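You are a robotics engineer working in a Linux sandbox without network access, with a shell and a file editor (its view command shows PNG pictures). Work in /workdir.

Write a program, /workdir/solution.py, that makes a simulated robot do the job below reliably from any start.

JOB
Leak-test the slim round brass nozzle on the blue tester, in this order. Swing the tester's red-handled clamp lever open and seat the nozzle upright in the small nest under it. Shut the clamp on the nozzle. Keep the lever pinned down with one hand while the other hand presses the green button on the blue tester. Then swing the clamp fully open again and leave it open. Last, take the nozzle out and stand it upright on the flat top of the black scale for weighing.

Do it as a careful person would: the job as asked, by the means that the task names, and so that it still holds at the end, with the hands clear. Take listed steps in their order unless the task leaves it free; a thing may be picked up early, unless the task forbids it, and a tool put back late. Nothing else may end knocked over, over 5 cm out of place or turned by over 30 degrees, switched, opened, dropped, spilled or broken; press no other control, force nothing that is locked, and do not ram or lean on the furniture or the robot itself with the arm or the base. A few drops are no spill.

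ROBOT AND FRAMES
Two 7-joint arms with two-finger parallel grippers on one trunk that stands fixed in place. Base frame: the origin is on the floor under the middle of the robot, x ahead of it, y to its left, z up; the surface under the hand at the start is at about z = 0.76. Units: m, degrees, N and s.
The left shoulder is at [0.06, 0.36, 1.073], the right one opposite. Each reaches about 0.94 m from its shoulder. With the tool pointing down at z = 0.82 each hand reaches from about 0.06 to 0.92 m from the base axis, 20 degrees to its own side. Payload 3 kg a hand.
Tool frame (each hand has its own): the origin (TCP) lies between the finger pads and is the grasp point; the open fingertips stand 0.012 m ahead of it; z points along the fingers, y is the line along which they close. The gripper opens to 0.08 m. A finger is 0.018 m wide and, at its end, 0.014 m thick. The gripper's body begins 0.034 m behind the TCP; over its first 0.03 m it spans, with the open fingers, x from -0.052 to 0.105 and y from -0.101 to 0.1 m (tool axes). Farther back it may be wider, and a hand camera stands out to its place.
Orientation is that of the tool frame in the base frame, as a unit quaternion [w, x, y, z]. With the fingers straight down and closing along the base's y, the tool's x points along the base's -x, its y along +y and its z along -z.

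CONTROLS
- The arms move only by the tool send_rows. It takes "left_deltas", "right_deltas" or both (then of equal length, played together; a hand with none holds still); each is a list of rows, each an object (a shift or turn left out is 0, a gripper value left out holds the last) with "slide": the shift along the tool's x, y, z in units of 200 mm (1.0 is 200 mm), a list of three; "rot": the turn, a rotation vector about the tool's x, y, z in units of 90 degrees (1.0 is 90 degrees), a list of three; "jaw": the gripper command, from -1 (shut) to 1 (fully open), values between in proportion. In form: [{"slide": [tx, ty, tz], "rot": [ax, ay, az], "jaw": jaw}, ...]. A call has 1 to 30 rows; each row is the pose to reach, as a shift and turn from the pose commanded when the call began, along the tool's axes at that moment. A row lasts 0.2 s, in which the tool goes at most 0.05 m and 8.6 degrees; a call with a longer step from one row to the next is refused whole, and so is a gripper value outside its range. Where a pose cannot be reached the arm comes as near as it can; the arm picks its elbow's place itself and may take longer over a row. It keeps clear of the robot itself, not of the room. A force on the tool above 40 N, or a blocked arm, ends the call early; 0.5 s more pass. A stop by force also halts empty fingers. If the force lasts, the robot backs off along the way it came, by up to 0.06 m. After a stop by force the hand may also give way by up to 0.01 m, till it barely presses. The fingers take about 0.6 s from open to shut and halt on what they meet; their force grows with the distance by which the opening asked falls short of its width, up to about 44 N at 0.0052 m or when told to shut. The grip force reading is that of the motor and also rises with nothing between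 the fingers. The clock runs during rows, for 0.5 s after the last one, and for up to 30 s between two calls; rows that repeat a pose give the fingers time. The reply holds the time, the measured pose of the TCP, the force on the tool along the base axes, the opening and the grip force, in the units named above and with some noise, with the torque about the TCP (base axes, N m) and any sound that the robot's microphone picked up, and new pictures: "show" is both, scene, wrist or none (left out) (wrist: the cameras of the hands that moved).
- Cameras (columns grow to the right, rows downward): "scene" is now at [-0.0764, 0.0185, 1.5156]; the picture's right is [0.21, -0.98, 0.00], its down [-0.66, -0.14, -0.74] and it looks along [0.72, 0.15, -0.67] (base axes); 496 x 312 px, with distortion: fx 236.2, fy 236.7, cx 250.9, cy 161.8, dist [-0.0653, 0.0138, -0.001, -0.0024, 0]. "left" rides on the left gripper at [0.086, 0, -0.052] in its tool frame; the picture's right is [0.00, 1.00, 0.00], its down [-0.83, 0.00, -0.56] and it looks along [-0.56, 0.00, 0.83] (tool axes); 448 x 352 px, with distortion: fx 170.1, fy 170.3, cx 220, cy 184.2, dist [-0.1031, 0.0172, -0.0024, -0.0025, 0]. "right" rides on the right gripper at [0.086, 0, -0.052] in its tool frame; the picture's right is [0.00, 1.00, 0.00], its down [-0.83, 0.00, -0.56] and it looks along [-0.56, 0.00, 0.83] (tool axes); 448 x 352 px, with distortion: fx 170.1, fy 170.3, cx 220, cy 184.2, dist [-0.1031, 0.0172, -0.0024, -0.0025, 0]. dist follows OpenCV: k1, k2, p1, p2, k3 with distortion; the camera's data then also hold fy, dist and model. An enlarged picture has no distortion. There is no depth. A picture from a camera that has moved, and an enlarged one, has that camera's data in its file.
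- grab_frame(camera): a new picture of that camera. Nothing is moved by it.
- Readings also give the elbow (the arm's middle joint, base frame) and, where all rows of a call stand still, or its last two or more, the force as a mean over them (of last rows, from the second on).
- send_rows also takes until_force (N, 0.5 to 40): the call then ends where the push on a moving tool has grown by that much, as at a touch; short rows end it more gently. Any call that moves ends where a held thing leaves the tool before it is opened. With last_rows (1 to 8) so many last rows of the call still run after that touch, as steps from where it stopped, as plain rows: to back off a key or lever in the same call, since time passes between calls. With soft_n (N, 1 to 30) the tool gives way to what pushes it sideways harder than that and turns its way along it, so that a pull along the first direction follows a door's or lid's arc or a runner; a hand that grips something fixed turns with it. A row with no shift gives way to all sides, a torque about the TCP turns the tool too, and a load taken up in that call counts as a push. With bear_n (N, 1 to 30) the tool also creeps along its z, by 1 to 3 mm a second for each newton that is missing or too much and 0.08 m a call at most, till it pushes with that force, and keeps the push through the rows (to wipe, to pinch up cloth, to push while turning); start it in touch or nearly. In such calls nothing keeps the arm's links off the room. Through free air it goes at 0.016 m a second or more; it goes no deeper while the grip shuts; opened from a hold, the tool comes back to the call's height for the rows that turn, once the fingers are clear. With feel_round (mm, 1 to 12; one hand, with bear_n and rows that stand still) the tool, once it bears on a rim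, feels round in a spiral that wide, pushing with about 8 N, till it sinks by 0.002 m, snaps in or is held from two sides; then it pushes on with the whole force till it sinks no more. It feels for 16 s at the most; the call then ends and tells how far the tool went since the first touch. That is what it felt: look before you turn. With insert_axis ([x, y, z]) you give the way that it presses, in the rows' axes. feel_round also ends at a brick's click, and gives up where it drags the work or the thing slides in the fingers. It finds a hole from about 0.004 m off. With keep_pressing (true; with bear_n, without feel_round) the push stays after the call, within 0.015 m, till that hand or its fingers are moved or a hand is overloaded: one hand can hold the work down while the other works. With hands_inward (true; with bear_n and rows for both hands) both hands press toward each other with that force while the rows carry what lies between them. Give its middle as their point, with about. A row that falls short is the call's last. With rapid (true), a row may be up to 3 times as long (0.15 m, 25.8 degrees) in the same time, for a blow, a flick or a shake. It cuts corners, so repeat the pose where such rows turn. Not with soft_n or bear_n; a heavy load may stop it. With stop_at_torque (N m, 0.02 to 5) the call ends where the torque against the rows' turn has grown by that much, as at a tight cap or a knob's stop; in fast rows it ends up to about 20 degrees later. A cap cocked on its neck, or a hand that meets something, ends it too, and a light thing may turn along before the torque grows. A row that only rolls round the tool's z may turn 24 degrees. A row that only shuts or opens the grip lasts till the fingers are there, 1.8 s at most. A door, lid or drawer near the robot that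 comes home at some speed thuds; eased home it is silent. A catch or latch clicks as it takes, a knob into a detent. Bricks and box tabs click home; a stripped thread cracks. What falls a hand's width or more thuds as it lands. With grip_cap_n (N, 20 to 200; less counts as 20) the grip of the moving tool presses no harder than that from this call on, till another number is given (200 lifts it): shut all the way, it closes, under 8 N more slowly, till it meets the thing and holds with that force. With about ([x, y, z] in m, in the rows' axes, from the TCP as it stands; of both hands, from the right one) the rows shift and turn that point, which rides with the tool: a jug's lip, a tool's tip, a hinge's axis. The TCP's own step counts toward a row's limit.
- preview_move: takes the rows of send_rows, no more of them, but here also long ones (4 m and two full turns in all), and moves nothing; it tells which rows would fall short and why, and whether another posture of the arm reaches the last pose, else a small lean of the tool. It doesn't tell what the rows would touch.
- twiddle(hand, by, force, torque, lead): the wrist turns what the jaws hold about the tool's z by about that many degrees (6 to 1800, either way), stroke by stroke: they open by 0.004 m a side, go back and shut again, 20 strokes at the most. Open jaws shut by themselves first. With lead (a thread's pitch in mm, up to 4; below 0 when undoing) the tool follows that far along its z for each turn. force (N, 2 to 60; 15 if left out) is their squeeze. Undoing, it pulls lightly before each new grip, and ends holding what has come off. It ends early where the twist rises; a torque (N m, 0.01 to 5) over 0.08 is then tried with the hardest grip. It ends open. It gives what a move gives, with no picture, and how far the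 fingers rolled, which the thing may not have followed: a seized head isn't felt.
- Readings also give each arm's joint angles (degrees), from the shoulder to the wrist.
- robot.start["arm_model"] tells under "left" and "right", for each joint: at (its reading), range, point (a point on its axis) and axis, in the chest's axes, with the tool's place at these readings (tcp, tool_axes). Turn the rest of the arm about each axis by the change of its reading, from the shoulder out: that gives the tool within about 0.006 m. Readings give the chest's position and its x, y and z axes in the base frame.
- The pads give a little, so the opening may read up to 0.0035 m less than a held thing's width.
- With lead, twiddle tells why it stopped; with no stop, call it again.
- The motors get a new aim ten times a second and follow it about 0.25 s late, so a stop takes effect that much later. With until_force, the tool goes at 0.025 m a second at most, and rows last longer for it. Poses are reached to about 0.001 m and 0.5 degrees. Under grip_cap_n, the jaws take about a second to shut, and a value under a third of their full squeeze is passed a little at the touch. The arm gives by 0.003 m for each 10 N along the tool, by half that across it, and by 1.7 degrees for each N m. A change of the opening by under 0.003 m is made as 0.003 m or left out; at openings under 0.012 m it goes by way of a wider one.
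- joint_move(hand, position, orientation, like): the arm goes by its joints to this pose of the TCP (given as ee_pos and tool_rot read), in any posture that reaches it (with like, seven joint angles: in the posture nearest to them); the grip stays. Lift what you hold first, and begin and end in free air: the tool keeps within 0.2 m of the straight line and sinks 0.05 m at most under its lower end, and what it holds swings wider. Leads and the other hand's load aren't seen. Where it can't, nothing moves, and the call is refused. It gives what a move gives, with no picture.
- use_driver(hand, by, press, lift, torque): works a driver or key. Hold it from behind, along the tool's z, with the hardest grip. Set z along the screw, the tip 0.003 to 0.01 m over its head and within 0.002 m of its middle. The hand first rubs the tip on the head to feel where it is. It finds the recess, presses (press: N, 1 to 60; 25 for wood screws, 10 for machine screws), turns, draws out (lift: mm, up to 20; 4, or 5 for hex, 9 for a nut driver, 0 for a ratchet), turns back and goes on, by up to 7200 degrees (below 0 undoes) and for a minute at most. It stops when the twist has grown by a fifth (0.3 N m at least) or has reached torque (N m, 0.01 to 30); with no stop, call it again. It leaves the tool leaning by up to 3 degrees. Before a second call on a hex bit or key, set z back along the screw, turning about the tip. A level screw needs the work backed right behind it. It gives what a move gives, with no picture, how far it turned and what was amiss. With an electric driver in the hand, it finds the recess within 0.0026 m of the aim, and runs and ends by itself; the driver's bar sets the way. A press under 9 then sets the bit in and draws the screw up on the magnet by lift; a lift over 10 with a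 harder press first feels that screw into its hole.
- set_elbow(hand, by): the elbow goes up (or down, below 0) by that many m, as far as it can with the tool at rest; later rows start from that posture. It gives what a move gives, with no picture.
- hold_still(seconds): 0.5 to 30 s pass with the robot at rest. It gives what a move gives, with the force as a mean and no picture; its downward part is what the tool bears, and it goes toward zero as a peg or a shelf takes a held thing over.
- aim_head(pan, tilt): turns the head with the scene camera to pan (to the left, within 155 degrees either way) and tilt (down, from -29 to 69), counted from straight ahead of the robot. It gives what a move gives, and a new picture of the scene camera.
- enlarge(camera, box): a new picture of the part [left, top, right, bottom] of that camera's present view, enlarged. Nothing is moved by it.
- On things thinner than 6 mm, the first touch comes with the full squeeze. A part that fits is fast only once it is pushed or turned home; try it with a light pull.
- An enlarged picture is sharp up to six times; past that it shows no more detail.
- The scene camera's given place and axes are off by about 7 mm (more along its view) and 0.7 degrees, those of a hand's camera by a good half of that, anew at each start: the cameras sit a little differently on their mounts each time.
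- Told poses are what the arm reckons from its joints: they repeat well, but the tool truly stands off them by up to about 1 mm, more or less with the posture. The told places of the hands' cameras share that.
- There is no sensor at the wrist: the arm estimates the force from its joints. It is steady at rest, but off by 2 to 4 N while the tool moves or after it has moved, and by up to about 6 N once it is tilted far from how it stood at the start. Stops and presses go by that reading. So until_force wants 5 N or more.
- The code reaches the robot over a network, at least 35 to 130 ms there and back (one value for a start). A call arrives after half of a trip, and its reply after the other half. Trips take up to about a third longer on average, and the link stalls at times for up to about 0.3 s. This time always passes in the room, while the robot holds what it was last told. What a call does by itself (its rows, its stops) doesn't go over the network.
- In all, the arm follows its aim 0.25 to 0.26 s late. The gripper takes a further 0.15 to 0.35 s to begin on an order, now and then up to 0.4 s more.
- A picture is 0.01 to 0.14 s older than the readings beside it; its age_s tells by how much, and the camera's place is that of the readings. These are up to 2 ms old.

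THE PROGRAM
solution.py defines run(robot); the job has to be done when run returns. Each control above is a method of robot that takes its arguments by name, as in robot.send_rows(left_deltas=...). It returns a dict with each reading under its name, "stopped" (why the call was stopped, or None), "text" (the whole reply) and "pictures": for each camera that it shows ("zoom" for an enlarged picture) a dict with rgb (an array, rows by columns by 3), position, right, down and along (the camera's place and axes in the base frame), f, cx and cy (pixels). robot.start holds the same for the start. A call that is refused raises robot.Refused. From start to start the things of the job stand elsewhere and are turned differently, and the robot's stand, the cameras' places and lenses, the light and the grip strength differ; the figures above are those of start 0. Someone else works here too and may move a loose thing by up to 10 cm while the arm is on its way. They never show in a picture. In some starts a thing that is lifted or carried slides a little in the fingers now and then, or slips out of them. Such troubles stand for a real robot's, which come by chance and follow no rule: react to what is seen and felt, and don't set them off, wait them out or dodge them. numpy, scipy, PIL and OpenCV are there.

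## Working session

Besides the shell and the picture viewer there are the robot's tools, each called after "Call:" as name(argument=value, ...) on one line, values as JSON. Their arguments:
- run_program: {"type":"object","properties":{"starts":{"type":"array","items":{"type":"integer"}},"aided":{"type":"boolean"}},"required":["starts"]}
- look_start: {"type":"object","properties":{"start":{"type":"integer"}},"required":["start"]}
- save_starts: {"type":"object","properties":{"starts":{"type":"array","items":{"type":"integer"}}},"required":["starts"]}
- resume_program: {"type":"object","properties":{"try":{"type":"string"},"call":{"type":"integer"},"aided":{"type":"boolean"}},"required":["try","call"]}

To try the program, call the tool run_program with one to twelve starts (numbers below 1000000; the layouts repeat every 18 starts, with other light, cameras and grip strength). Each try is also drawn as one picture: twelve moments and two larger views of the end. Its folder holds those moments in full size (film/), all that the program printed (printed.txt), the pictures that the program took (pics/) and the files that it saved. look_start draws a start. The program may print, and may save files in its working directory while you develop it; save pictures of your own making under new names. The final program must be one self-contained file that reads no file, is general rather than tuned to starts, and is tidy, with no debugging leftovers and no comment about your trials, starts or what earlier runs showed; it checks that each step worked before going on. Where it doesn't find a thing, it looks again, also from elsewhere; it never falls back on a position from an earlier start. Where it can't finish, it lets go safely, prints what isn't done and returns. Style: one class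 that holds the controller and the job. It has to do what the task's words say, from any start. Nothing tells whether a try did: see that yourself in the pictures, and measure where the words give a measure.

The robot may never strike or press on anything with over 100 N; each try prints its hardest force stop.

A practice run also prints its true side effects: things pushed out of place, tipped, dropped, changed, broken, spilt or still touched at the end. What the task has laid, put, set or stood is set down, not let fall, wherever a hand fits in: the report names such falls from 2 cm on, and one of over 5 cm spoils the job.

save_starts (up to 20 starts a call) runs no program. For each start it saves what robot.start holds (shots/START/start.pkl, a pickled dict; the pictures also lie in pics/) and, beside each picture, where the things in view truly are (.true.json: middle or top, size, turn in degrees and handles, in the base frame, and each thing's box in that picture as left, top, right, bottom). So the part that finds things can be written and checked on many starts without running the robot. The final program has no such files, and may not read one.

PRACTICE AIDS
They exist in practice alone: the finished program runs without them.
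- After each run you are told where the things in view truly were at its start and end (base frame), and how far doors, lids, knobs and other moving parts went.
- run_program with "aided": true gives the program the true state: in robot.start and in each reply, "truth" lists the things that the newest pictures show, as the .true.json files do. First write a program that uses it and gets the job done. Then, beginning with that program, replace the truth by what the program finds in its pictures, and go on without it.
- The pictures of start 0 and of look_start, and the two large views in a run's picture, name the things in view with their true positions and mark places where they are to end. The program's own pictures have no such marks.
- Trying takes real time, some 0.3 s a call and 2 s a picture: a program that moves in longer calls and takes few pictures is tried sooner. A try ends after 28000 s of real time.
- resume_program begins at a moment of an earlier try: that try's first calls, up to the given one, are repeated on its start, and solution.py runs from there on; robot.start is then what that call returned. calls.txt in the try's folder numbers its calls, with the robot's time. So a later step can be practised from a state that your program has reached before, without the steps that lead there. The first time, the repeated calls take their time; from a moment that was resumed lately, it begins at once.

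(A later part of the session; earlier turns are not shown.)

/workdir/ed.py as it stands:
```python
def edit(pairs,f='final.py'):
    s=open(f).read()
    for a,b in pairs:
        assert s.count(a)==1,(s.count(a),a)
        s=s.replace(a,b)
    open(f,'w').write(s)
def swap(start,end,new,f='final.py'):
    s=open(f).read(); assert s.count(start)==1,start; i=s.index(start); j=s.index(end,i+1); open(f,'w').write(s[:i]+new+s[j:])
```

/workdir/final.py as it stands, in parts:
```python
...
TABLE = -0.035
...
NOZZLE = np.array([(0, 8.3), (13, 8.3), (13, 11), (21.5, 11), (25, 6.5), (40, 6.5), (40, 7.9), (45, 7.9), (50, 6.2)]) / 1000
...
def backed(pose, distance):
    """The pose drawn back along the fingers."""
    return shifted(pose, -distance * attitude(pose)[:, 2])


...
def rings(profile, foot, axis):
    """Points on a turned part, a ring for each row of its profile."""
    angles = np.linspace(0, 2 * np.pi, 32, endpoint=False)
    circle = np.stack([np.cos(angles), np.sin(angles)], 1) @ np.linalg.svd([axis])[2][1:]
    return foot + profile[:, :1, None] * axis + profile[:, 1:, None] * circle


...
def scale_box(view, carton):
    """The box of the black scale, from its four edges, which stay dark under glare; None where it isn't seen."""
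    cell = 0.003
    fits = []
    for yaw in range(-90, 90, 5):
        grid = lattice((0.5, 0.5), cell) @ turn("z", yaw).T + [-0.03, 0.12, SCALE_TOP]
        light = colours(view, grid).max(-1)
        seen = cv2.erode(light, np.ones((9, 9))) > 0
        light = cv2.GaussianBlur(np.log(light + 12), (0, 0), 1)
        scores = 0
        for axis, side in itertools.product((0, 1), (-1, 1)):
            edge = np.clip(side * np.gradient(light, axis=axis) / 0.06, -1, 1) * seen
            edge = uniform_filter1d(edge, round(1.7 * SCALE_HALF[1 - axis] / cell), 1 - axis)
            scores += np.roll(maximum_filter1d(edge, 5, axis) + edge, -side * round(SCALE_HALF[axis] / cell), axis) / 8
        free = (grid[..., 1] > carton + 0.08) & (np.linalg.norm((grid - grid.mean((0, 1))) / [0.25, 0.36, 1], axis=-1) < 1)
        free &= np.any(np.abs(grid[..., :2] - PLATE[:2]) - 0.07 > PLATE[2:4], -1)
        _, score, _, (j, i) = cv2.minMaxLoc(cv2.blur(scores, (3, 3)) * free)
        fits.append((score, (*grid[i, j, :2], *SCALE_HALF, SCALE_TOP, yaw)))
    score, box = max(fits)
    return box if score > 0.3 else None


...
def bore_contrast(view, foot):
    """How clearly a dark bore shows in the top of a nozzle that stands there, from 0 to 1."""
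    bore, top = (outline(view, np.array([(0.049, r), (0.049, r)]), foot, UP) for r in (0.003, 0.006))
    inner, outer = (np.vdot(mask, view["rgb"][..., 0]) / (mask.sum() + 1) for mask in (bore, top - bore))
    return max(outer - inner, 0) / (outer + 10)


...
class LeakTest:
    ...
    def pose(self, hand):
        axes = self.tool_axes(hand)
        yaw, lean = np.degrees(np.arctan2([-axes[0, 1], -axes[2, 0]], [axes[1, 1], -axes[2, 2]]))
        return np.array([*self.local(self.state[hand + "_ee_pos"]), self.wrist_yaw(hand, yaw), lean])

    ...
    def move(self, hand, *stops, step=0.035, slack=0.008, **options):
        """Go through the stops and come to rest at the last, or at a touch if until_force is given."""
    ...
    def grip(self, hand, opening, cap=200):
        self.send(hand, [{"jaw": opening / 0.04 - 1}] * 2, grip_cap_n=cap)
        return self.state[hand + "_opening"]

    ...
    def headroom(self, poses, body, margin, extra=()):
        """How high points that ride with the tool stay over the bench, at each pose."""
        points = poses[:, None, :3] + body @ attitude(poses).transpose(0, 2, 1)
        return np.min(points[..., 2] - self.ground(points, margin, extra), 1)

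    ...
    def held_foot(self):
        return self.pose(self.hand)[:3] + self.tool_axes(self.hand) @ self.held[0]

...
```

```bash
cd /workdir && sed -n 418,861p final.py
```

```text
    def find_tester(self):
        """Set the frame roughly, from a blue patch that bears the labels. Gives the view that shows them."""
        for pan, tilt in ((0, 52), (0, 42), (-25, 48), (25, 48)):
            self.state = self.robot.aim_head(pan=pan, tilt=tilt)
            scene = self.look("scene")
            grid = lattice((0.45, 0.7), 0.005) + [0.6, 0, TABLE_HEIGHT - TABLE]
            blue = cv2.blur(np.clip(-yellowness(colours(scene, grid)), 0, 0.8), (57, 41))
            for patch in peaks(grid, blue, 0.2, 3):
                view = self.zoom(scene, patch, 0.2)
                likeness, origin, yaw = likeliest(
                    (*match_labels(view, LABELS, 0.08, 0.0015, patch - turn("z", yaw) @ [*PLATE[:2], 0], yaw), yaw)
                    for yaw in range(-60, 61, 3))
                if likeness > 0.55:
                    self.frame = np.append(origin, yaw)
                    return view
        raise RuntimeError("the blue tester is not to be seen")

    def adjust(self, views):
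        """Fit the frame and the cameras' mounts to the labels. Gives the camera of each view that showed them."""
        sightings = [(view, label_rays(self.view(view["camera"], view["picture"]))) for view in views]
        spread = np.array([(5, 5, 8, 12, 12, 12), (3, 3, 4, 7, 7, 7), (3, 3, 4, 7, 7, 7)]).ravel() / 1000

        def misses(x):
            self.frame, self.mounts = x[:4], dict(zip(self.mounts, x[4:].reshape(3, 6)))
            found = [x[4:] / spread, [(x[2] + TABLE - TABLE_HEIGHT) / 0.002]]
            for view, pairs in sightings:
                view = self.view(view["camera"], view["picture"])
                found += [(at_height(view["at"], view["axes"] @ ray, 0) - place) / 0.0005 for place, ray in pairs]
            return np.concatenate(found)

        start = np.concatenate([self.frame, *self.mounts.values()])
        misses(least_squares(misses, start, loss="soft_l1", x_scale="jac").x)
        return [view["camera"] for view, pairs in sightings if pairs]

    def survey(self):
        self.park()
        views = [self.find_tester()]
        self.adjust(views)
        for hand, poses in SURVEY.items():
            for aside in ((0, 0, 0), (0.015, 0.01, 0.03)):
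                for pose in poses:
                    self.travel(hand, shifted(pose, aside))
                    views.append(self.look(hand))
                    cameras = self.adjust(views)
                if cameras.count(hand) >= 3:
                    break
            else:
                raise RuntimeError(f"the {hand} camera can't make out the tester's labels")
            self.park()

    # ------------------------------------------------------------ the clamp

    def see_lever(self, camera):
        for _ in range(2):
            view = self.look(camera)
            angle = lever_angle(self.zoom(view, PIVOT + [-0.06, 0, 0.09], 0.15) if camera == "scene" else view)
            if angle is not None:
                self.angle = float(np.clip(angle, 0, OPEN_ANGLE))
                return
            camera = "left" if camera == "scene" else "scene"
        raise RuntimeError("the red handle is not to be seen")

    def ease_lever(self, opening):
        """Take the lever through its spring in small steps that follow the side forces."""
        ring = ring_pose(self.angle if self.angle > 6 else 0)
        self.grip("left", 0.045)
        self.travel("left", backed(ring, 0.07))
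        self.move("left", ring, step=0.012)
        unloaded = self.force("left")
        self.grip("left", 0)
        for _ in range(30):
            pose = self.pose("left")
            arm = (backed(pose, 0.017)[:3] - PIVOT) * [1, 0, 1]
            tangent = np.cross([0, 1, 0], arm) / np.linalg.norm(arm)
            angle = np.degrees(np.arctan2(arm[2], -arm[0])) - 3
            force = self.force("left") - unloaded
            pull = -force @ tangent
            if angle > FREE_ANGLE - 1 if opening else angle < 2 and pull < 6:
                break
            if opening:
                by = min(5, FREE_ANGLE - angle) if angle > 7 else 2 if angle < 1 and pull < 10 else 1.2
            else:
                by = 12 - angle if angle > 13 else -1.2
            lean = np.clip(-(angle + 9 + by * (angle > 7)) - pose[4], -6, 6)
            shift = turn("y", by) @ arm - arm + (force + pull * tangent) * 0.00012
            self.send("left", self.rows("left", [pose + np.array([*shift, 0, lean]) * k / 3 for k in (1, 2, 3, 3, 3)]))
        self.grip("left", 0.045)
        self.move("left", backed(self.pose("left"), 0.07), step=0.02)
        self.see_lever("left")

    def swing_lever(self, angle):
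        self.grip("left", 0.045)
        self.travel("left", backed(pinch_pose(self.angle), 0.06))
        self.move("left", pinch_pose(self.angle), step=0.015)
        if self.grip("left", 0, cap=20) < 0.015:
            raise RuntimeError("the fingers missed the handle")
        short = min(angle, OPEN_ANGLE - 4)
        self.move("left", *map(pinch_pose, np.linspace(self.angle, short, 30)), step=0.017, slack=0.015)
        if angle > short:
            self.move("left", pinch_pose(angle + 3), step=0.0015, slack=0.015, until_force=10)
        if self.state["left_opening"] < 0.015:
            raise RuntimeError("the handle slipped from the fingers")
        self.angle = angle
        self.grip("left", 0.045)
        self.move("left", backed(self.pose("left"), 0.06), step=0.02)

    def open_clamp(self):
        self.park()
        self.see_lever("scene")
        if self.angle < FREE_ANGLE - 6:
            self.ease_lever(opening=True)
        if self.angle < FREE_ANGLE - 6:
            raise RuntimeError("the lever sprang shut again")
        self.swing_lever(OPEN_ANGLE)
        self.park()
        self.see_lever("scene")
        if self.angle < OPEN_ANGLE - 5:
            raise RuntimeError("the lever isn't fully open")

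    def shut_clamp(self):
        if self.angle > FREE_ANGLE + 6:
            self.swing_lever(FREE_ANGLE)
        self.see_lever("left")
        if self.angle > FREE_ANGLE + 6:
            raise RuntimeError("the lever didn't come along")
        if self.angle > 3:
            self.ease_lever(opening=False)
        if self.angle > 3:
            raise RuntimeError("the lever isn't shut")

    def lamp_light(self):
        view = self.look("right")
        return np.array([np.median(colours(view, lamp + lattice((0.003, 0.003), 0.001)).min(-1)) for lamp in LAMPS])

    def run_test(self):
        """Pin the lever with the left hand and press the button with the right, till a result lamp lights."""
        pin = np.array([*handle_point(0) + [0.012, 0, 0.027], -90, 0])
        hover = np.array([*BUTTON + [0, -0.02, 0.08], 90, 12])
        for hand in SIDES:
            self.grip(hand, 0)
        self.travel("left", backed(pin, 0.03))
        self.move("left", pin, step=0.01)
        unloaded = self.force("left")
        self.send("left", [{"slide": [0, 0, 0]}] * 11, bear_n=14, keep_pressing=True)
        self.move("right", shifted(hover, [0, -0.06, 0.12]), hover)
        unlit = self.lamp_light()
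        for push in (10, 15):
            if (self.force("left") - unloaded)[2] < 7:
                raise RuntimeError("the left hand isn't pinning the lever")
            self.move("right", shifted(hover, [0, 0.02, -0.055]), step=0.02)
            self.move("right", shifted(hover, [0, 0.02, -0.08]), step=0.0025, until_force=push)
            self.state = self.robot.hold_still(seconds=1)
            self.move("right", hover, step=0.02)
            for _ in range(5):
                self.state = self.robot.hold_still(seconds=2)
                _, passed, failed = self.lamp_light() > unlit + 50
                if passed or failed:
                    print("The tester shows", "PASS." if passed else "FAIL.")
                    self.move("right", shifted(hover, [0, -0.06, 0.12]))
                    self.move("left", backed(pin, 0.05), slack=0.03)
                    return
        raise RuntimeError("no result lamp lit")

    # ------------------------------------------------------------ finding the nozzle and the scale

    def identify(self, view, spot):
        """The likeliest way for the nozzle to stand or lie on the bench in line with a spot."""
        fits = [(0, spot, UP)]
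        lying = [(turn("z", heading)[:, 0], 0.011) for heading in range(0, 360, 45)]
        for (axis, rise), level in itertools.product([(UP, 0.025), *lying], (TABLE, SCALE_TOP, 0, NEST_TOP)):
            middle = at_height(view["at"], spot - view["at"], level + rise)
            in_nest = level == 0 and axis[2] and np.linalg.norm(middle[:2]) < 0.02
            if in_nest or level in self.ground(middle + lattice((0.015, 0.015), 0.015)):
                fit = fit_nozzle([view], loose_place(middle - 0.025 * axis, axis), [0] * (2 if axis[2] else 3))
                fits.append((fit[0] + axis[2] * 0.2 * (bore_contrast(view, fit[1]) - 0.2), *fit[1:]))
        return likeliest(fits)

    def see_nozzle(self, camera):
        """Look for the nozzle where it was, then anywhere in view. Gives the enlarged view that shows it."""
        whole = self.look(camera)
        last = [self.nozzle[0] + 0.025 * self.nozzle[1]] if self.nozzle else []
        fits = []
        for spot in [*last, *brass_spots(whole, self.carton)]:
            view = self.zoom(whole, spot, 0.045)
            fits.append((*self.identify(view, spot), view))
            if fits[-1][0] > 0.78:
                break
        likeness, foot, axis, view = likeliest(fits)
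        if likeness < 0.62:
            return None
        self.nozzle = foot, axis
        return view

    def outlooks(self):
        """Cameras to search with in turn: the head's with the arms parked, then the hands' over the bench."""
        self.park()
        yield "scene"
        for hand, x, y in (("left", -0.05, 0.2), ("left", -0.13, 0.03), ("right", -0.13, -0.12), ("right", 0, -0.14)):
            self.travel(hand, np.array([x, y, 0.2, -40 * SIDES[hand], 0]))
            yield hand
            self.park()

    def search_bench(self):
        self.park()
        self.carton = carton_side(self.look("scene"))
        self.scale = next(filter(None, (scale_box(self.look(camera), self.carton) for camera in self.outlooks())), None)
        if not any(self.see_nozzle(camera) for camera in self.outlooks()):
            raise RuntimeError("the nozzle is not to be seen")

    def pan(self):
        """The middle of the scale's flat top, behind its display."""
        if not self.scale:
            raise RuntimeError("the scale is not to be seen")
        return np.array([*self.scale[:2], SCALE_TOP]) + turn("z", self.scale[5]) @ [0.018, 0, 0]

    def stands_at(self, place, slack):
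        foot, axis = self.nozzle
        return axis[2] == 1 and np.linalg.norm(foot - place) < slack and abs(foot[2] - place[2]) < 0.004

    # ------------------------------------------------------------ handling the nozzle

    def choose_grasp(self, goal, foot, axis):
        """The handiest grasp that is free and in reach: hand, pose, opening, and whether it can stand the nozzle up."""
        heading = np.degrees(np.arctan2(axis[1], axis[0]))
        if axis[2] == 1:
            ways = [(abs(yaw) / 600 + abs(lean) / 60, GRIP_HEIGHT, yaw, lean, 0.044, True)
                    for yaw in range(-180, 180, 15) for lean in (0, 15, 27, -25)]
        else:
            ways = [(0, 0.042, heading, -40, 0.036, True), (0.6, 0.02, heading, 0, 0.036, False),
                    (0.9, 0.02, heading + 180, 0, 0.036, False), (1.2, 0.025, heading + 90, 0, 0.066, False),
                    (1.2, 0.025, heading - 90, 0, 0.066, False)]
        grasps = []
        for hand, (cost, along, yaw, lean, opening, standing) in itertools.product(SIDES, ways):
            pose = np.array([*foot + along * axis, self.wrist_yaw(hand, yaw), lean])
            way_in = spaced([backed(pose, 0.05), pose], 0.02)
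            rise = max(0.002 - self.headroom(way_in, hand_points(opening), 0.003).min(), 0)
            cramped = self.headroom(way_in, hand_points(opening), 0.025).min() + rise < 0
            cost += abs(self.stretch(hand, pose) - 0.55) + abs(self.stretch(hand, goal) - 0.55) / 2
            cost += 0.2 * cramped + 0.05 * (hand != self.hand) + 0.4 * (self.stretch(hand, goal) > 0.76)
            if rise < (0.012 if standing else 0.007):
                grasps.append((cost, hand, shifted(pose, rise * UP), opening, standing))
        for _, hand, pose, opening, standing in sorted(grasps, key=lambda grasp: grasp[0])[:20]:
            rows = self.rows(hand, [*np.linspace(self.pose(hand), backed(pose, 0.09), 12)[1:], pose])
            if "every row is in reach" in self.robot.preview_move(**{hand + "_deltas": rows})["text"]:
                return hand, pose, opening, standing
        raise RuntimeError("no hand can get at the nozzle")

    def use(self, hand):
        if hand != self.hand:
            self.park()
        self.hand = hand

    def approach(self, goal):
        """Bring a hand close over the nozzle and see how it stands or lies, following it if it is moved."""
        for height in (0.09, *[0.045] * 6):
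            before = self.nozzle[0] + 0.025 * self.nozzle[1]
            hand, pose, _, _ = self.choose_grasp(goal, before - (0.011 + 0.014 * self.nozzle[1][2]) * UP, UP)
            hover = backed(pose, height)
            self.use(hand)
            self.travel(hand, hover)
            view = self.see_nozzle(hand)
            if not view:
                raise RuntimeError("the nozzle is no longer there")
            if height < 0.09 and np.linalg.norm(self.nozzle[0] + 0.025 * self.nozzle[1] - before) < 0.015:
                break
        if self.nozzle[1][2] < 1:
            asides = np.array([shifted(hover, attitude(hover) @ [0, y, -0.015]) for y in (-0.07, 0.07)])
            self.travel(hand, asides[np.argmax(self.headroom(asides, hand_points(0.05), 0.02))])
            views = [view, self.zoom(self.look(hand), before, 0.045)]
            self.nozzle = fit_nozzle(views, loose_place(*self.nozzle), [0] * 5, (0.006, 0.003, 0.001))[1:]

    def pick(self, hand, pose, opening):
        self.use(hand)
        self.grip(self.hand, opening)
        self.travel(self.hand, backed(pose, 0.045))
        self.move(self.hand, pose, step=0.005, until_force=8)
        if np.linalg.norm((self.pose(self.hand) - pose)[:3]) > 0.004:
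            raise RuntimeError("the fingers met something on the way to the nozzle")
        if self.grip(self.hand, 0) < 0.008:
            raise RuntimeError("the fingers closed on nothing")
        foot, axis = self.nozzle
        if axis[2] == 1:
            view = self.zoom(self.look(self.hand), foot + 0.025 * axis, 0.04)
            foot = fit_nozzle([view], loose_place(foot, axis), [0, 0])[1]
        axes = self.tool_axes(self.hand)
        self.held = (foot - self.pose(self.hand)[:3]) @ axes, axis @ axes

    def held_foot(self):
        return self.pose(self.hand)[:3] + self.tool_axes(self.hand) @ self.held[0]

    def check_hold(self):
        """See whether the nozzle has slid or tipped in the fingers. Gives the view that shows it."""
        tcp, axes = self.pose(self.hand)[:3], self.tool_axes(self.hand)
        foot, axis = self.held
        view = self.zoom(self.look(self.hand), tcp + axes @ (foot + 0.012 * axis), 0.045)

        def place_of(x):
            slid, across, tip = np.pad(x, (0, 3 - len(x)))
            tipped = turn("y", 2000 * tip) @ axis
            return tcp + axes @ (foot + foot @ axis * (tipped - axis) - slid * tipped + [0, across, 0]), axes @ tipped

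        plain = likeliest(fit_nozzle([view], place_of, [slid, 0]) for slid in (0, 0.008, 0.016))
        tilted = likeliest(fit_nozzle([view], place_of, [0, 0, tip]) for tip in (-0.015, 0, 0.015))
        likeness, foot, axis = tilted if tilted[0] > plain[0] + 0.04 else plain
        if likeness > 0.6:
            self.held = (foot - tcp) @ axes, axis @ axes
        if likeness <= 0.6 or self.state[self.hand + "_opening"] < 0.008 or (tcp - foot) @ axis > GRIP_HEIGHT + 0.011:
            raise RuntimeError("the nozzle has slipped in the fingers")
        return view

    def standing_pose(self, place):
        """The pose in which the held nozzle is upright with its foot at a place."""
        foot, axis = self.held
        pose = np.array([*place, 0, np.degrees(np.arctan2(-axis[0], -axis[2]))])
        return shifted(pose, -attitude(pose) @ foot)

    def skimming(self, poses):
        """The same poses at the height that takes the held nozzle and the hand just over the bench."""
        body = np.vstack([hand_points(self.state[self.hand + "_opening"]), *rings(NOZZLE, *self.held)[:, ::4]])
        return poses + np.outer(0.011 - self.headroom(poses, body, 0.012), [0, 0, 1, 0, 0])

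    def carry(self, goal, watch):
        """Take the nozzle by the lowest way to just over a pose, with a look at it after each rise."""
        here = self.pose(self.hand)
        corners = [(x, y, 0) for x in (here[0], goal[0], -0.13) for y in (here[1], goal[1])]
        ways = [[here, goal]] + [[here, (*corner, *here[3:]), (*corner, *goal[3:]), goal] for corner in corners]
        routes = [self.skimming(spaced(np.multiply(way, [1, 1, 0, 1, 1]), 0.004)) for way in ways]
        route = min(routes, key=lambda poses: np.sum((poses[:, 2] - self.ground(poses)) ** 4))
        for leg in np.split(route, np.flatnonzero(np.diff(self.ground(route[:-1], 0.018), prepend=-1) > 0) + 1):
            self.move(self.hand, *self.skimming(leg), step=0.012)
            if watch:
                self.check_hold()

    def lower(self):
        """Lower the held nozzle till it bears. Gives the height of its foot."""
        pose = self.pose(self.hand)
        self.move(self.hand, [*pose[:2], TABLE + 0.01, *pose[3:]], step=0.002, until_force=6)
        return self.held_foot()[2]

    def put_in_nest(self):
        self.carry(self.standing_pose(np.zeros(3)), watch=True)
        for _ in range(4):
            hole = nest_hole(self.check_hold())
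            over = (np.zeros(3) if hole is None else hole) + (NEST_TOP + 0.011) * UP
            miss = np.linalg.norm((self.held_foot() - over)[:2])
            self.move(self.hand, self.standing_pose(over), step=0.005)
            if miss < 0.001:
                break
        if self.lower() > NEST_TOP / 2:
            down = (-UP @ self.tool_axes(self.hand)).tolist()
            self.send(self.hand, [{"slide": [0, 0, 0]}] * 5, bear_n=8, feel_round=4, insert_axis=down)

    def put_on(self, place):
        self.carry(self.standing_pose(place), watch=True)
        if place[2] == SCALE_TOP:
            self.scale = scale_box(self.look(self.hand), self.carton) or self.scale
            place = self.pan()
        self.carry(self.standing_pose(place), watch=False)
        self.lower()

    def release(self):
        pose = self.pose(self.hand)
        self.nozzle, self.held = (self.held_foot(), attitude(pose) @ self.held[1]), None
        self.grip(self.hand, min(self.state[self.hand + "_opening"] + 0.025, 0.08))
        self.move(self.hand, backed(pose, 0.045), step=0.012, slack=0.02)

    def bring(self, goal, slack):
        """Make the nozzle stand at goal(). One that lies is first turned handy and stood on the tester's plate."""
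        self.search_bench()
        for _ in range(6):
            self.approach(goal())
            if self.stands_at(goal(), slack):
                return
            upright = self.nozzle[1][2] == 1
            hand, pose, opening, standing = self.choose_grasp(goal(), *self.nozzle)
            self.pick(hand, pose, opening)
            if not standing:
                self.carry(np.array([*LAY_SPOT, 0, 0]), watch=False)
                self.lower()
            elif not upright or self.stretch(self.hand, goal()) > 0.76:
                self.put_on(STAND_SPOT)
            elif goal()[2] == SCALE_TOP:
                self.put_on(goal())
            else:
                self.put_in_nest()
            self.release()
            if self.see_nozzle(self.hand) and self.stands_at(goal(), slack):
                return
        raise RuntimeError("the nozzle doesn't stand where it should")

    def seat_nozzle(self):
        self.bring(lambda: np.zeros(3), 0.004)
        self.park()

    def weigh_nozzle(self):
        self.bring(self.pan, 0.03)
        self.search_bench()
        if not self.stands_at(self.pan(), 0.045):
            raise RuntimeError("the nozzle doesn't stand on the scale")

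    # ------------------------------------------------------------ the job

    def let_go(self):
        """Set down what is held, open the hands and take them clear."""
        if self.held:
            try:
                if self.state[self.hand + "_opening"] > 0.008:
                    self.lower()
            finally:
                self.release()
        for hand in ("right", "left"):
            if self.pose(hand)[2] < 0.3:
                self.grip(hand, max(self.state[hand + "_opening"], 0.04))
                self.move(hand, backed(self.pose(hand), 0.06), step=0.015, slack=0.05)
        self.park()

    def attempt(self, step, tries):
        """Run a step, starting it afresh after a mishap. Tells whether it worked."""
        for _ in range(tries):
            for action in (step, self.let_go):
                try:
                    action()
                except (RuntimeError, self.robot.Refused) as mishap:
                    print(f"Mishap: {mishap}")
                else:
                    if action == step:
                        return True
        return False

    def run(self):
        steps = [("find the tester", self.survey, 1), ("open the clamp", self.open_clamp, 3),
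                 ("seat the nozzle", self.seat_nozzle, 8), ("shut the clamp", self.shut_clamp, 3),
                 ("start the test with the lever pinned", self.run_test, 2), ("reopen the clamp", self.open_clamp, 3),
                 ("stand the nozzle on the scale", self.weigh_nozzle, 8)]
        for index, (_, step, tries) in enumerate(steps):
            if not self.attempt(step, tries):
                print("Not done:", ", ".join(name for name, _, _ in steps[index:]))
                return
        print("Done: the nozzle is tested and stands on the scale, and the clamp is open.")


def run(robot):
    LeakTest(robot).run()
```

```bash
cd /workdir && python - <<'E'
from ed import *
edit([("return box if score > 0.3 else None","return box if score > 0.6 else None"),
("""        pose = self.pose(self.hand)
        self.move(self.hand, [*pose[:2], TABLE + 0.01, *pose[3:]], step=0.002, until_force=6)
        return self.held_foot()[2]
""","""        pose = self.pose(self.hand)
        for _ in range(2):
            self.move(self.hand, [*pose[:2], TABLE + 0.01, *pose[3:]], step=0.002, until_force=6)
            if self.headroom(self.pose(self.hand)[None], np.vstack(rings(NOZZLE, *self.held)), 0) < 0.005:
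                break
        return self.held_foot()[2]
"""),
("""                fits.append((fit[0] + axis[2] * 0.2 * (bore_contrast(view, fit[1]) - 0.2), *fit[1:]))
""","""                bonus = axis[2] * 0.2 * (bore_contrast(view, fit[1]) - 0.2) + 0.06 * (np.linalg.norm(fit[1]) < 0.004)
                fits.append((fit[0] + bonus, *fit[1:]))
"""),
("""                    self.move("left", backed(pin, 0.05), slack=0.03)
                    return
""","""                    self.move("left", backed(pin, 0.05), slack=0.03)
                    self.grip("right", 0.045)
                    return
""")])
E
cat final.py dev.py > solution.py
```

```text
(no output)
```

Call:
run_program(starts=[21,22,24,26,28,35], aided=true)

```text
start 21: the program ran to its end; ended at 372 s after 225 calls; force stops 0; side effects: none; picture: runs/013_start21/film.png
truly, at the start (base frame, m): leak tester clamp middle [0.582, -0.1, 0.868], turned to -0.0 degrees (shut 0.0, open 100.0); brass nozzle middle [0.28, -0.169, 0.785], turned 141.0 degrees; leak tester nest top [0.585, -0.1, 0.795], turned -90.0 degrees; leak test start button middle [0.565, -0.235, 0.808], slid to -0.0 (shut 0.0, open 0.005); parts scale pan top [0.667, 0.13, 0.778], turned -90.0 degrees; full carton left flap middle [0.422, -0.407, 0.844], turned to 258.0 degrees (shut 0.0, open 240.0); full carton back flap middle [0.596, -0.508, 0.84], turned to 260.0 degrees (shut 0.0, open 240.0); brass fitting middle [0.564, -0.44, 0.788], turned -34.0 degrees; brass fitting middle [0.529, -0.44, 0.788], turned -71.0 degrees; brass fitting middle [0.493, -0.44, 0.788], turned -48.0 degrees; brass fitting middle [0.564, -0.474, 0.788], turned -61.0 degrees; brass fitting middle [0.529, -0.474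, 0.788], turned -38.0 degrees; brass fitting middle [0.493, -0.474, 0.788], turned -75.0 degrees; brass fitting middle [0.458, -0.44, 0.788], turned -85.0 degrees; brass fitting middle [0.564, -0.508, 0.788], turned -88.0 degrees; brass fitting middle [0.529, -0.508, 0.788], turned -65.0 degrees
truly, at the end (base frame, m): leak tester clamp middle [0.704, -0.1, 0.968], turned to 100.0 degrees (shut 0.0, open 100.0); brass nozzle middle [0.663, 0.133, 0.803], turned 138.0 degrees; leak tester nest top [0.585, -0.1, 0.795], turned -90.0 degrees; leak test start button middle [0.565, -0.235, 0.808], slid to -0.0 (shut 0.0, open 0.005); parts scale pan top [0.667, 0.13, 0.778], turned -90.0 degrees; full carton left flap middle [0.422, -0.407, 0.844], turned to 258.0 degrees (shut 0.0, open 240.0); full carton back flap middle [0.596, -0.508, 0.84], turned to 260.0 degrees (shut 0.0, open 240.0); brass fitting middle [0.493, -0.44, 0.788], turned -48.0 degrees; brass fitting middle [0.458, -0.44, 0.788], turned -85.0 degrees; brass fitting middle [0.529, -0.44, 0.788], turned -71.0 degrees; full carton middle [0.422, -0.508, 0.822], turned -90.0 degrees; brass fitting middle [0.422, -0.44, 0.788], turned -62.0 degrees; brass fitting middle [0.493, -0.474, 0.788], turned -75.0 degrees; brass fitting middle [0.458, -0.474, 0.788], turned -52.0 degrees; brass fitting middle [0.529, -0.474, 0.788], turned -38.0 degrees; brass fitting middle [0.564, -0.44, 0.788], turned -34.0 degrees
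truly, parts that move: leak tester clamp turns from 0 (shut) to 100 (open) degrees: -0 at the start, -0 to 100 on the way, 100 at the end; leak test start button slides from 0 (shut) to 5 (open) mm: -0 at the start, -0 to 4.3 on the way, -0 at the end; full carton left flap turns from 0 (shut) to 240 (open) degrees: 258 at the start, 258 to 258 on the way, 258 at the end; full carton back flap turns from 0 (shut) to 240 (open) degrees: 260 at the start, 260 to 260 on the way, 260 at the end; right drawer selector turns from -50 (shut) to 50 (open) degrees: 0 at the start, 0 to 0 on the way, 0 at the end; left drawer selector turns from -50 (shut) to 50 (open) degrees: 0 at the start, 0 to 0 on the way, 0 at the end; index table button slides from 0 (shut) to 5 (open) mm: -0 at the start, -0 to -0 on the way, -0 at the end; left shuttle selector turns from -50 (shut) to 50 (open) degrees: 50 at the start, 50 to 50 on the way, 50 at the end
Mishap: the left arm stopped: stopped in row 3 (left hand): the held thing left the tool; the commanded pose is now the measured one
The tester shows PASS.
Done: the nozzle is tested and stands on the scale, and the clamp is open.
t 371.2 calls 225

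start 22: the program ran to its end; ended at 410 s after 250 calls; force stops 0; side effects: none; picture: runs/013_start22/film.png
truly, at the start (base frame, m): leak tester clamp middle [0.632, -0.1, 0.868], turned to -0.0 degrees (shut 0.0, open 100.0); brass nozzle middle [0.422, -0.318, 0.785], turned -114.0 degrees; leak tester nest top [0.635, -0.1, 0.795], turned -90.0 degrees; leak test start button middle [0.615, -0.235, 0.808], slid to -0.0 (shut 0.0, open 0.005); parts scale pan top [0.52, 0.13, 0.778], turned -90.0 degrees; full carton left flap middle [0.472, -0.407, 0.844], turned to 258.0 degrees (shut 0.0, open 240.0); full carton front flap middle [0.298, -0.508, 0.84], turned to 260.0 degrees (shut 0.0, open 240.0); brass fitting middle [0.436, -0.44, 0.788], turned -39.0 degrees; brass fitting middle [0.401, -0.44, 0.788], turned -76.0 degrees; brass fitting middle [0.472, -0.44, 0.788], turned -62.0 degrees; brass fitting middle [0.365, -0.44, 0.788], turned -53.0 degrees; full carton middle [0.472, -0.508, 0.822], turned -90.0 degrees; brass fitting middle [0.436, -0.474, 0.788], turned -66.0 degrees; brass fitting middle [0.401, -0.474, 0.788], turned -43.0 degrees; brass fitting middle [0.472, -0.474, 0.788], turned -89.0 degrees; brass fitting middle [0.33, -0.44, 0.788], turned -90.0 degrees
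truly, at the end (base frame, m): leak tester clamp middle [0.754, -0.1, 0.968], turned to 100.0 degrees (shut 0.0, open 100.0); brass nozzle middle [0.514, 0.134, 0.803], turned 179.0 degrees; leak tester nest top [0.635, -0.1, 0.795], turned -90.0 degrees; leak test start button middle [0.615, -0.235, 0.808], slid to -0.0 (shut 0.0, open 0.005); parts scale pan top [0.52, 0.13, 0.778], turned -90.0 degrees; full carton left flap middle [0.472, -0.407, 0.844], turned to 258.0 degrees (shut 0.0, open 240.0); full carton middle [0.472, -0.508, 0.822], turned -90.0 degrees; brass fitting middle [0.472, -0.44, 0.788], turned -62.0 degrees; brass fitting middle [0.507, -0.44, 0.788], turned -85.0 degrees; brass fitting middle [0.436, -0.44, 0.788], turned -39.0 degrees; full carton back flap middle [0.646, -0.508, 0.84], turned to 260.0 degrees (shut 0.0, open 240.0); brass fitting middle [0.543, -0.44, 0.788], turned -48.0 degrees; brass fitting middle [0.472, -0.474, 0.788], turned -89.0 degrees; brass fitting middle [0.507, -0.474, 0.788], turned -52.0 degrees; brass fitting middle [0.401, -0.44, 0.788], turned -76.0 degrees; brass fitting middle [0.436, -0.474, 0.788], turned -66.0 degrees
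truly, parts that move: leak tester clamp turns from 0 (shut) to 100 (open) degrees: -0 at the start, -0 to 100 on the way, 100 at the end; leak test start button slides from 0 (shut) to 5 (open) mm: -0 at the start, -0 to 4.2 on the way, -0 at the end; full carton left flap turns from 0 (shut) to 240 (open) degrees: 258 at the start, 258 to 258 on the way, 258 at the end; full carton front flap turns from 0 (shut) to 240 (open) degrees: 260 at the start, 260 to 260 on the way, 260 at the end; full carton back flap turns from 0 (shut) to 240 (open) degrees: 260 at the start, 260 to 260 on the way, 260 at the end; full carton right flap turns from 0 (shut) to 240 (open) degrees: 258 at the start, 258 to 258 on the way, 258 at the end; left drawer selector turns from -50 (shut) to 50 (open) degrees: 0 at the start, 0 to 0 on the way, 0 at the end; right drawer selector turns from -50 (shut) to 50 (open) degrees: 0 at the start, 0 to 0 on the way, 0 at the end
Mishap: the right arm stopped: stopped in row 4 (right hand): the held thing left the tool; the commanded pose is now the measured one
The tester shows PASS.
Done: the nozzle is tested and stands on the scale, and the clamp is open.
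t 408.4 calls 250

start 24: the program ran to its end; ended at 355 s after 219 calls; force stops 0; side effects: none; picture: runs/013_start24/film.png
truly, at the start (base frame, m): leak tester clamp middle [0.582, -0.1, 0.868], turned to -0.0 degrees (shut 0.0, open 100.0); brass nozzle middle [0.39, -0.191, 0.785], turned 22.0 degrees; leak tester nest top [0.585, -0.1, 0.795], turned -90.0 degrees; leak test start button middle [0.565, -0.235, 0.808], slid to -0.0 (shut 0.0, open 0.005); parts scale pan top [0.507, 0.13, 0.778], turned -90.0 degrees; parts scale middle [0.489, 0.13, 0.769], turned -90.0 degrees; parts scale tare button middle [0.403, 0.075, 0.779], slid to -0.0 (shut 0.0, open 0.002); full carton left flap middle [0.422, -0.407, 0.844], turned to 258.0 degrees (shut 0.0, open 240.0); index table button middle [0.842, -0.04, 0.848], slid to -0.0 (shut 0.0, open 0.005)
truly, at the end (base frame, m): leak tester clamp middle [0.704, -0.1, 0.968], turned to 100.0 degrees (shut 0.0, open 100.0); brass nozzle middle [0.503, 0.13, 0.803], turned 21.0 degrees; leak tester nest top [0.585, -0.1, 0.795], turned -90.0 degrees; leak test start button middle [0.565, -0.235, 0.808], slid to -0.0 (shut 0.0, open 0.005); parts scale pan top [0.507, 0.13, 0.778], turned -90.0 degrees; full carton left flap middle [0.422, -0.407, 0.844], turned to 258.0 degrees (shut 0.0, open 240.0); full carton back flap middle [0.596, -0.508, 0.84], turned to 260.0 degrees (shut 0.0, open 240.0); brass fitting middle [0.493, -0.44, 0.788], turned -48.0 degrees; brass fitting middle [0.458, -0.44, 0.788], turned -85.0 degrees; brass fitting middle [0.529, -0.44, 0.788], turned -71.0 degrees; full carton middle [0.422, -0.508, 0.822], turned -90.0 degrees; brass fitting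 middle [0.422, -0.44, 0.788], turned -62.0 degrees; brass fitting middle [0.493, -0.474, 0.788], turned -75.0 degrees; brass fitting middle [0.458, -0.474, 0.788], turned -52.0 degrees; brass fitting middle [0.529, -0.474, 0.788], turned -38.0 degrees; brass fitting middle [0.564, -0.44, 0.788], turned -34.0 degrees
truly, parts that move: leak tester clamp turns from 0 (shut) to 100 (open) degrees: -0 at the start, -0 to 100 on the way, 100 at the end; leak test start button slides from 0 (shut) to 5 (open) mm: -0 at the start, -0 to 4.1 on the way, -0 at the end; parts scale tare button slides from 0 (shut) to 2 (open) mm: -0 at the start, -0 to -0 on the way, -0 at the end; full carton left flap turns from 0 (shut) to 240 (open) degrees: 258 at the start, 258 to 258 on the way, 258 at the end; index table button slides from 0 (shut) to 5 (open) mm: -0 at the start, -0 to -0 on the way, -0 at the end; full carton back flap turns from 0 (shut) to 240 (open) degrees: 260 at the start, 260 to 260 on the way, 260 at the end; left drawer selector turns from -50 (shut) to 50 (open) degrees: 0 at the start, 0 to 0 on the way, 0 at the end; right drawer selector turns from -50 (shut) to 50 (open) degrees: 0 at the start, 0 to 0 on the way, 0 at the end
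The tester shows PASS.
Done: the nozzle is tested and stands on the scale, and the clamp is open.
t 353.7 calls 219

start 26: the program ran to its end; ended at 348 s after 220 calls; force stops 0; side effects: none; picture: runs/013_start26/film.png
truly, at the start (base frame, m): leak tester clamp middle [0.632, 0.0, 0.868], turned to -0.0 degrees (shut 0.0, open 100.0); brass nozzle middle [0.447, -0.157, 0.785], turned -85.0 degrees; leak tester nest top [0.635, 0.0, 0.795], turned -90.0 degrees; leak test start button middle [0.615, -0.135, 0.808], slid to -0.0 (shut 0.0, open 0.005); parts scale pan top [0.554, 0.23, 0.778], turned -90.0 degrees; full carton left flap middle [0.472, -0.307, 0.844], turned to 258.0 degrees (shut 0.0, open 240.0); brass fitting middle [0.472, -0.34, 0.788], turned -62.0 degrees; brass fitting middle [0.507, -0.34, 0.788], turned -85.0 degrees; brass fitting middle [0.436, -0.34, 0.788], turned -39.0 degrees; full carton middle [0.472, -0.408, 0.822], turned -90.0 degrees; brass fitting middle [0.543, -0.34, 0.788], turned -48.0 degrees; brass fitting middle [0.401, -0.34, 0.788], turned -76.0 degrees; full carton back flap middle [0.646, -0.408, 0.84], turned to 260.0 degrees (shut 0.0, open 240.0); brass fitting middle [0.472, -0.374, 0.788], turned -89.0 degrees; brass fitting middle [0.507, -0.374, 0.788], turned -52.0 degrees; brass fitting middle [0.436, -0.374, 0.788], turned -66.0 degrees
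truly, at the end (base frame, m): leak tester clamp middle [0.754, 0.0, 0.968], turned to 100.0 degrees (shut 0.0, open 100.0); brass nozzle middle [0.547, 0.23, 0.803], turned -84.0 degrees; leak tester nest top [0.635, 0.0, 0.795], turned -90.0 degrees; leak test start button middle [0.615, -0.135, 0.808], slid to -0.0 (shut 0.0, open 0.005); parts scale pan top [0.554, 0.23, 0.778], turned -90.0 degrees; full carton left flap middle [0.472, -0.307, 0.844], turned to 258.0 degrees (shut 0.0, open 240.0); full carton right flap middle [0.472, -0.509, 0.844], turned to 258.0 degrees (shut 0.0, open 240.0); full carton middle [0.472, -0.408, 0.822], turned -90.0 degrees; full carton back flap middle [0.646, -0.408, 0.84], turned to 260.0 degrees (shut 0.0, open 240.0); cardboard divider middle [0.472, -0.408, 0.792], turned -90.0 degrees; full carton front flap middle [0.298, -0.408, 0.84], turned to 260.0 degrees (shut 0.0, open 240.0); brass fitting middle [0.472, -0.374, 0.788], turned -89.0 degrees; brass fitting middle [0.472, -0.408, 0.788], turned -56.0 degrees; brass fitting middle [0.507, -0.374, 0.788], turned -52.0 degrees; brass fitting middle [0.507, -0.408, 0.788], turned -79.0 degrees; brass fitting middle [0.436, -0.374, 0.788], turned -66.0 degrees
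truly, parts that move: leak tester clamp turns from 0 (shut) to 100 (open) degrees: -0 at the start, -0 to 100 on the way, 100 at the end; leak test start button slides from 0 (shut) to 5 (open) mm: -0 at the start, -0 to 4.3 on the way, -0 at the end; full carton left flap turns from 0 (shut) to 240 (open) degrees: 258 at the start, 258 to 258 on the way, 258 at the end; full carton back flap turns from 0 (shut) to 240 (open) degrees: 260 at the start, 260 to 260 on the way, 260 at the end; full carton right flap turns from 0 (shut) to 240 (open) degrees: 258 at the start, 258 to 258 on the way, 258 at the end; full carton front flap turns from 0 (shut) to 240 (open) degrees: 260 at the start, 260 to 260 on the way, 260 at the end; right drawer selector turns from -50 (shut) to 50 (open) degrees: 0 at the start, 0 to 0 on the way, 0 at the end; left drawer selector turns from -50 (shut) to 50 (open) degrees: 0 at the start, 0 to 0 on the way, 0 at the end
The tester shows PASS.
Done: the nozzle is tested and stands on the scale, and the clamp is open.
t 346.7 calls 220

start 28: the program ran to its end; ended at 409 s after 255 calls; force stops 0; side effects: none; picture: runs/013_start28/film.png
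truly, at the start (base frame, m): leak tester clamp middle [0.582, -0.05, 0.868], turned to -0.0 degrees (shut 0.0, open 100.0); brass nozzle middle [0.305, -0.135, 0.785], turned -82.0 degrees; leak tester nest top [0.585, -0.05, 0.795], turned -90.0 degrees; leak test start button middle [0.565, -0.185, 0.808], slid to -0.0 (shut 0.0, open 0.005); parts scale pan top [0.638, 0.227, 0.778], turned -90.0 degrees; full carton left flap middle [0.422, -0.357, 0.844], turned to 258.0 degrees (shut 0.0, open 240.0); full carton back flap middle [0.596, -0.458, 0.84], turned to 260.0 degrees (shut 0.0, open 240.0); brass fitting middle [0.493, -0.39, 0.788], turned -48.0 degrees; brass fitting middle [0.458, -0.39, 0.788], turned -85.0 degrees; brass fitting middle [0.529, -0.39, 0.788], turned -71.0 degrees; brass fitting middle [0.422, -0.39, 0.788], turned -62.0 degrees; full carton middle [0.422, -0.458, 0.822], turned -90.0 degrees; brass fitting middle [0.564, -0.39, 0.788], turned -34.0 degrees; brass fitting middle [0.493, -0.424, 0.788], turned -75.0 degrees; brass fitting middle [0.458, -0.424, 0.788], turned -52.0 degrees; brass fitting middle [0.529, -0.424, 0.788], turned -38.0 degrees
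truly, at the end (base frame, m): leak tester clamp middle [0.704, -0.05, 0.968], turned to 100.0 degrees (shut 0.0, open 100.0); brass nozzle middle [0.645, 0.234, 0.803], turned -80.0 degrees; leak tester nest top [0.585, -0.05, 0.795], turned -90.0 degrees; leak test start button middle [0.565, -0.185, 0.808], slid to -0.0 (shut 0.0, open 0.005); parts scale pan top [0.638, 0.227, 0.778], turned -90.0 degrees; full carton left flap middle [0.422, -0.357, 0.844], turned to 258.0 degrees (shut 0.0, open 240.0); full carton back flap middle [0.596, -0.458, 0.84], turned to 260.0 degrees (shut 0.0, open 240.0); full carton right flap middle [0.422, -0.559, 0.844], turned to 258.0 degrees (shut 0.0, open 240.0); full carton middle [0.422, -0.458, 0.822], turned -90.0 degrees; brass fitting middle [0.493, -0.39, 0.788], turned -48.0 degrees; brass fitting middle [0.458, -0.39, 0.788], turned -85.0 degrees; brass fitting middle [0.493, -0.424, 0.788], turned -75.0 degrees; brass fitting middle [0.458, -0.424, 0.788], turned -52.0 degrees; brass fitting middle [0.529, -0.39, 0.788], turned -71.0 degrees; brass fitting middle [0.422, -0.39, 0.788], turned -62.0 degrees; brass fitting middle [0.529, -0.424, 0.788], turned -38.0 degrees
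truly, parts that move: leak tester clamp turns from 0 (shut) to 100 (open) degrees: -0 at the start, -0 to 100 on the way, 100 at the end; leak test start button slides from 0 (shut) to 5 (open) mm: -0 at the start, -0 to 4.3 on the way, -0 at the end; full carton left flap turns from 0 (shut) to 240 (open) degrees: 258 at the start, 258 to 258 on the way, 258 at the end; full carton back flap turns from 0 (shut) to 240 (open) degrees: 260 at the start, 260 to 260 on the way, 260 at the end; parts scale tare button slides from 0 (shut) to 2 (open) mm: -0 at the start, -0 to -0 on the way, -0 at the end; full carton right flap turns from 0 (shut) to 240 (open) degrees: 258 at the start, 258 to 258 on the way, 258 at the end; left drawer selector turns from -50 (shut) to 50 (open) degrees: 0 at the start, 0 to 0 on the way, 0 at the end; right drawer selector turns from -50 (shut) to 50 (open) degrees: 0 at the start, 0 to 0 on the way, 0 at the end
The tester shows PASS.
Mishap: the nozzle doesn't stand on the scale
Done: the nozzle is tested and stands on the scale, and the clamp is open.
t 407.6 calls 255

start 35: the program ran to its end; ended at 360 s after 216 calls; force stops 0; side effects: none; picture: runs/013_start35/film.png
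truly, at the start (base frame, m): leak tester clamp middle [0.632, -0.1, 0.868], turned to -0.0 degrees (shut 0.0, open 100.0); brass nozzle middle [0.412, -0.096, 0.785], turned -19.0 degrees; leak tester nest top [0.635, -0.1, 0.795], turned -90.0 degrees; leak test start button middle [0.615, -0.235, 0.808], slid to -0.0 (shut 0.0, open 0.005); parts scale pan top [0.625, 0.13, 0.778], turned -90.0 degrees; full carton left flap middle [0.472, -0.407, 0.844], turned to 258.0 degrees (shut 0.0, open 240.0); full carton back flap middle [0.646, -0.508, 0.84], turned to 260.0 degrees (shut 0.0, open 240.0); parts scale tare button middle [0.521, 0.075, 0.779], slid to -0.0 (shut 0.0, open 0.002); parts scale middle [0.607, 0.13, 0.769], turned -90.0 degrees
truly, at the end (base frame, m): leak tester clamp middle [0.754, -0.1, 0.968], turned to 100.0 degrees (shut 0.0, open 100.0); brass nozzle middle [0.617, 0.134, 0.803], turned -17.0 degrees; leak tester nest top [0.635, -0.1, 0.795], turned -90.0 degrees; leak test start button middle [0.615, -0.235, 0.808], slid to -0.0 (shut 0.0, open 0.005); parts scale pan top [0.625, 0.13, 0.778], turned -90.0 degrees; full carton left flap middle [0.472, -0.407, 0.844], turned to 258.0 degrees (shut 0.0, open 240.0); full carton middle [0.472, -0.508, 0.822], turned -90.0 degrees; brass fitting middle [0.472, -0.44, 0.788], turned -62.0 degrees; brass fitting middle [0.508, -0.44, 0.788], turned -85.0 degrees; brass fitting middle [0.436, -0.44, 0.788], turned -39.0 degrees; full carton back flap middle [0.646, -0.508, 0.84], turned to 260.0 degrees (shut 0.0, open 240.0); brass fitting middle [0.543, -0.44, 0.788], turned -48.0 degrees; brass fitting middle [0.472, -0.474, 0.788], turned -89.0 degrees; brass fitting middle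 [0.508, -0.474, 0.788], turned -52.0 degrees; brass fitting middle [0.401, -0.44, 0.788], turned -76.0 degrees; brass fitting middle [0.436, -0.474, 0.788], turned -66.0 degrees
truly, parts that move: leak tester clamp turns from 0 (shut) to 100 (open) degrees: -0 at the start, -0 to 100 on the way, 100 at the end; leak test start button slides from 0 (shut) to 5 (open) mm: -0 at the start, -0 to 4.5 on the way, -0 at the end; full carton left flap turns from 0 (shut) to 240 (open) degrees: 258 at the start, 258 to 258 on the way, 258 at the end; full carton back flap turns from 0 (shut) to 240 (open) degrees: 260 at the start, 260 to 260 on the way, 260 at the end; parts scale tare button slides from 0 (shut) to 2 (open) mm: -0 at the start, -0 to -0 on the way, -0 at the end; full carton right flap turns from 0 (shut) to 240 (open) degrees: 258 at the start, 258 to 258 on the way, 258 at the end; full carton front flap turns from 0 (shut) to 240 (open) degrees: 260 at the start, 260 to 260 on the way, 260 at the end; left drawer selector turns from -50 (shut) to 50 (open) degrees: 0 at the start, 0 to 0 on the way, 0 at the end
The tester shows PASS.
Done: the nozzle is tested and stands on the scale, and the clamp is open.
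t 358.5 calls 216
```

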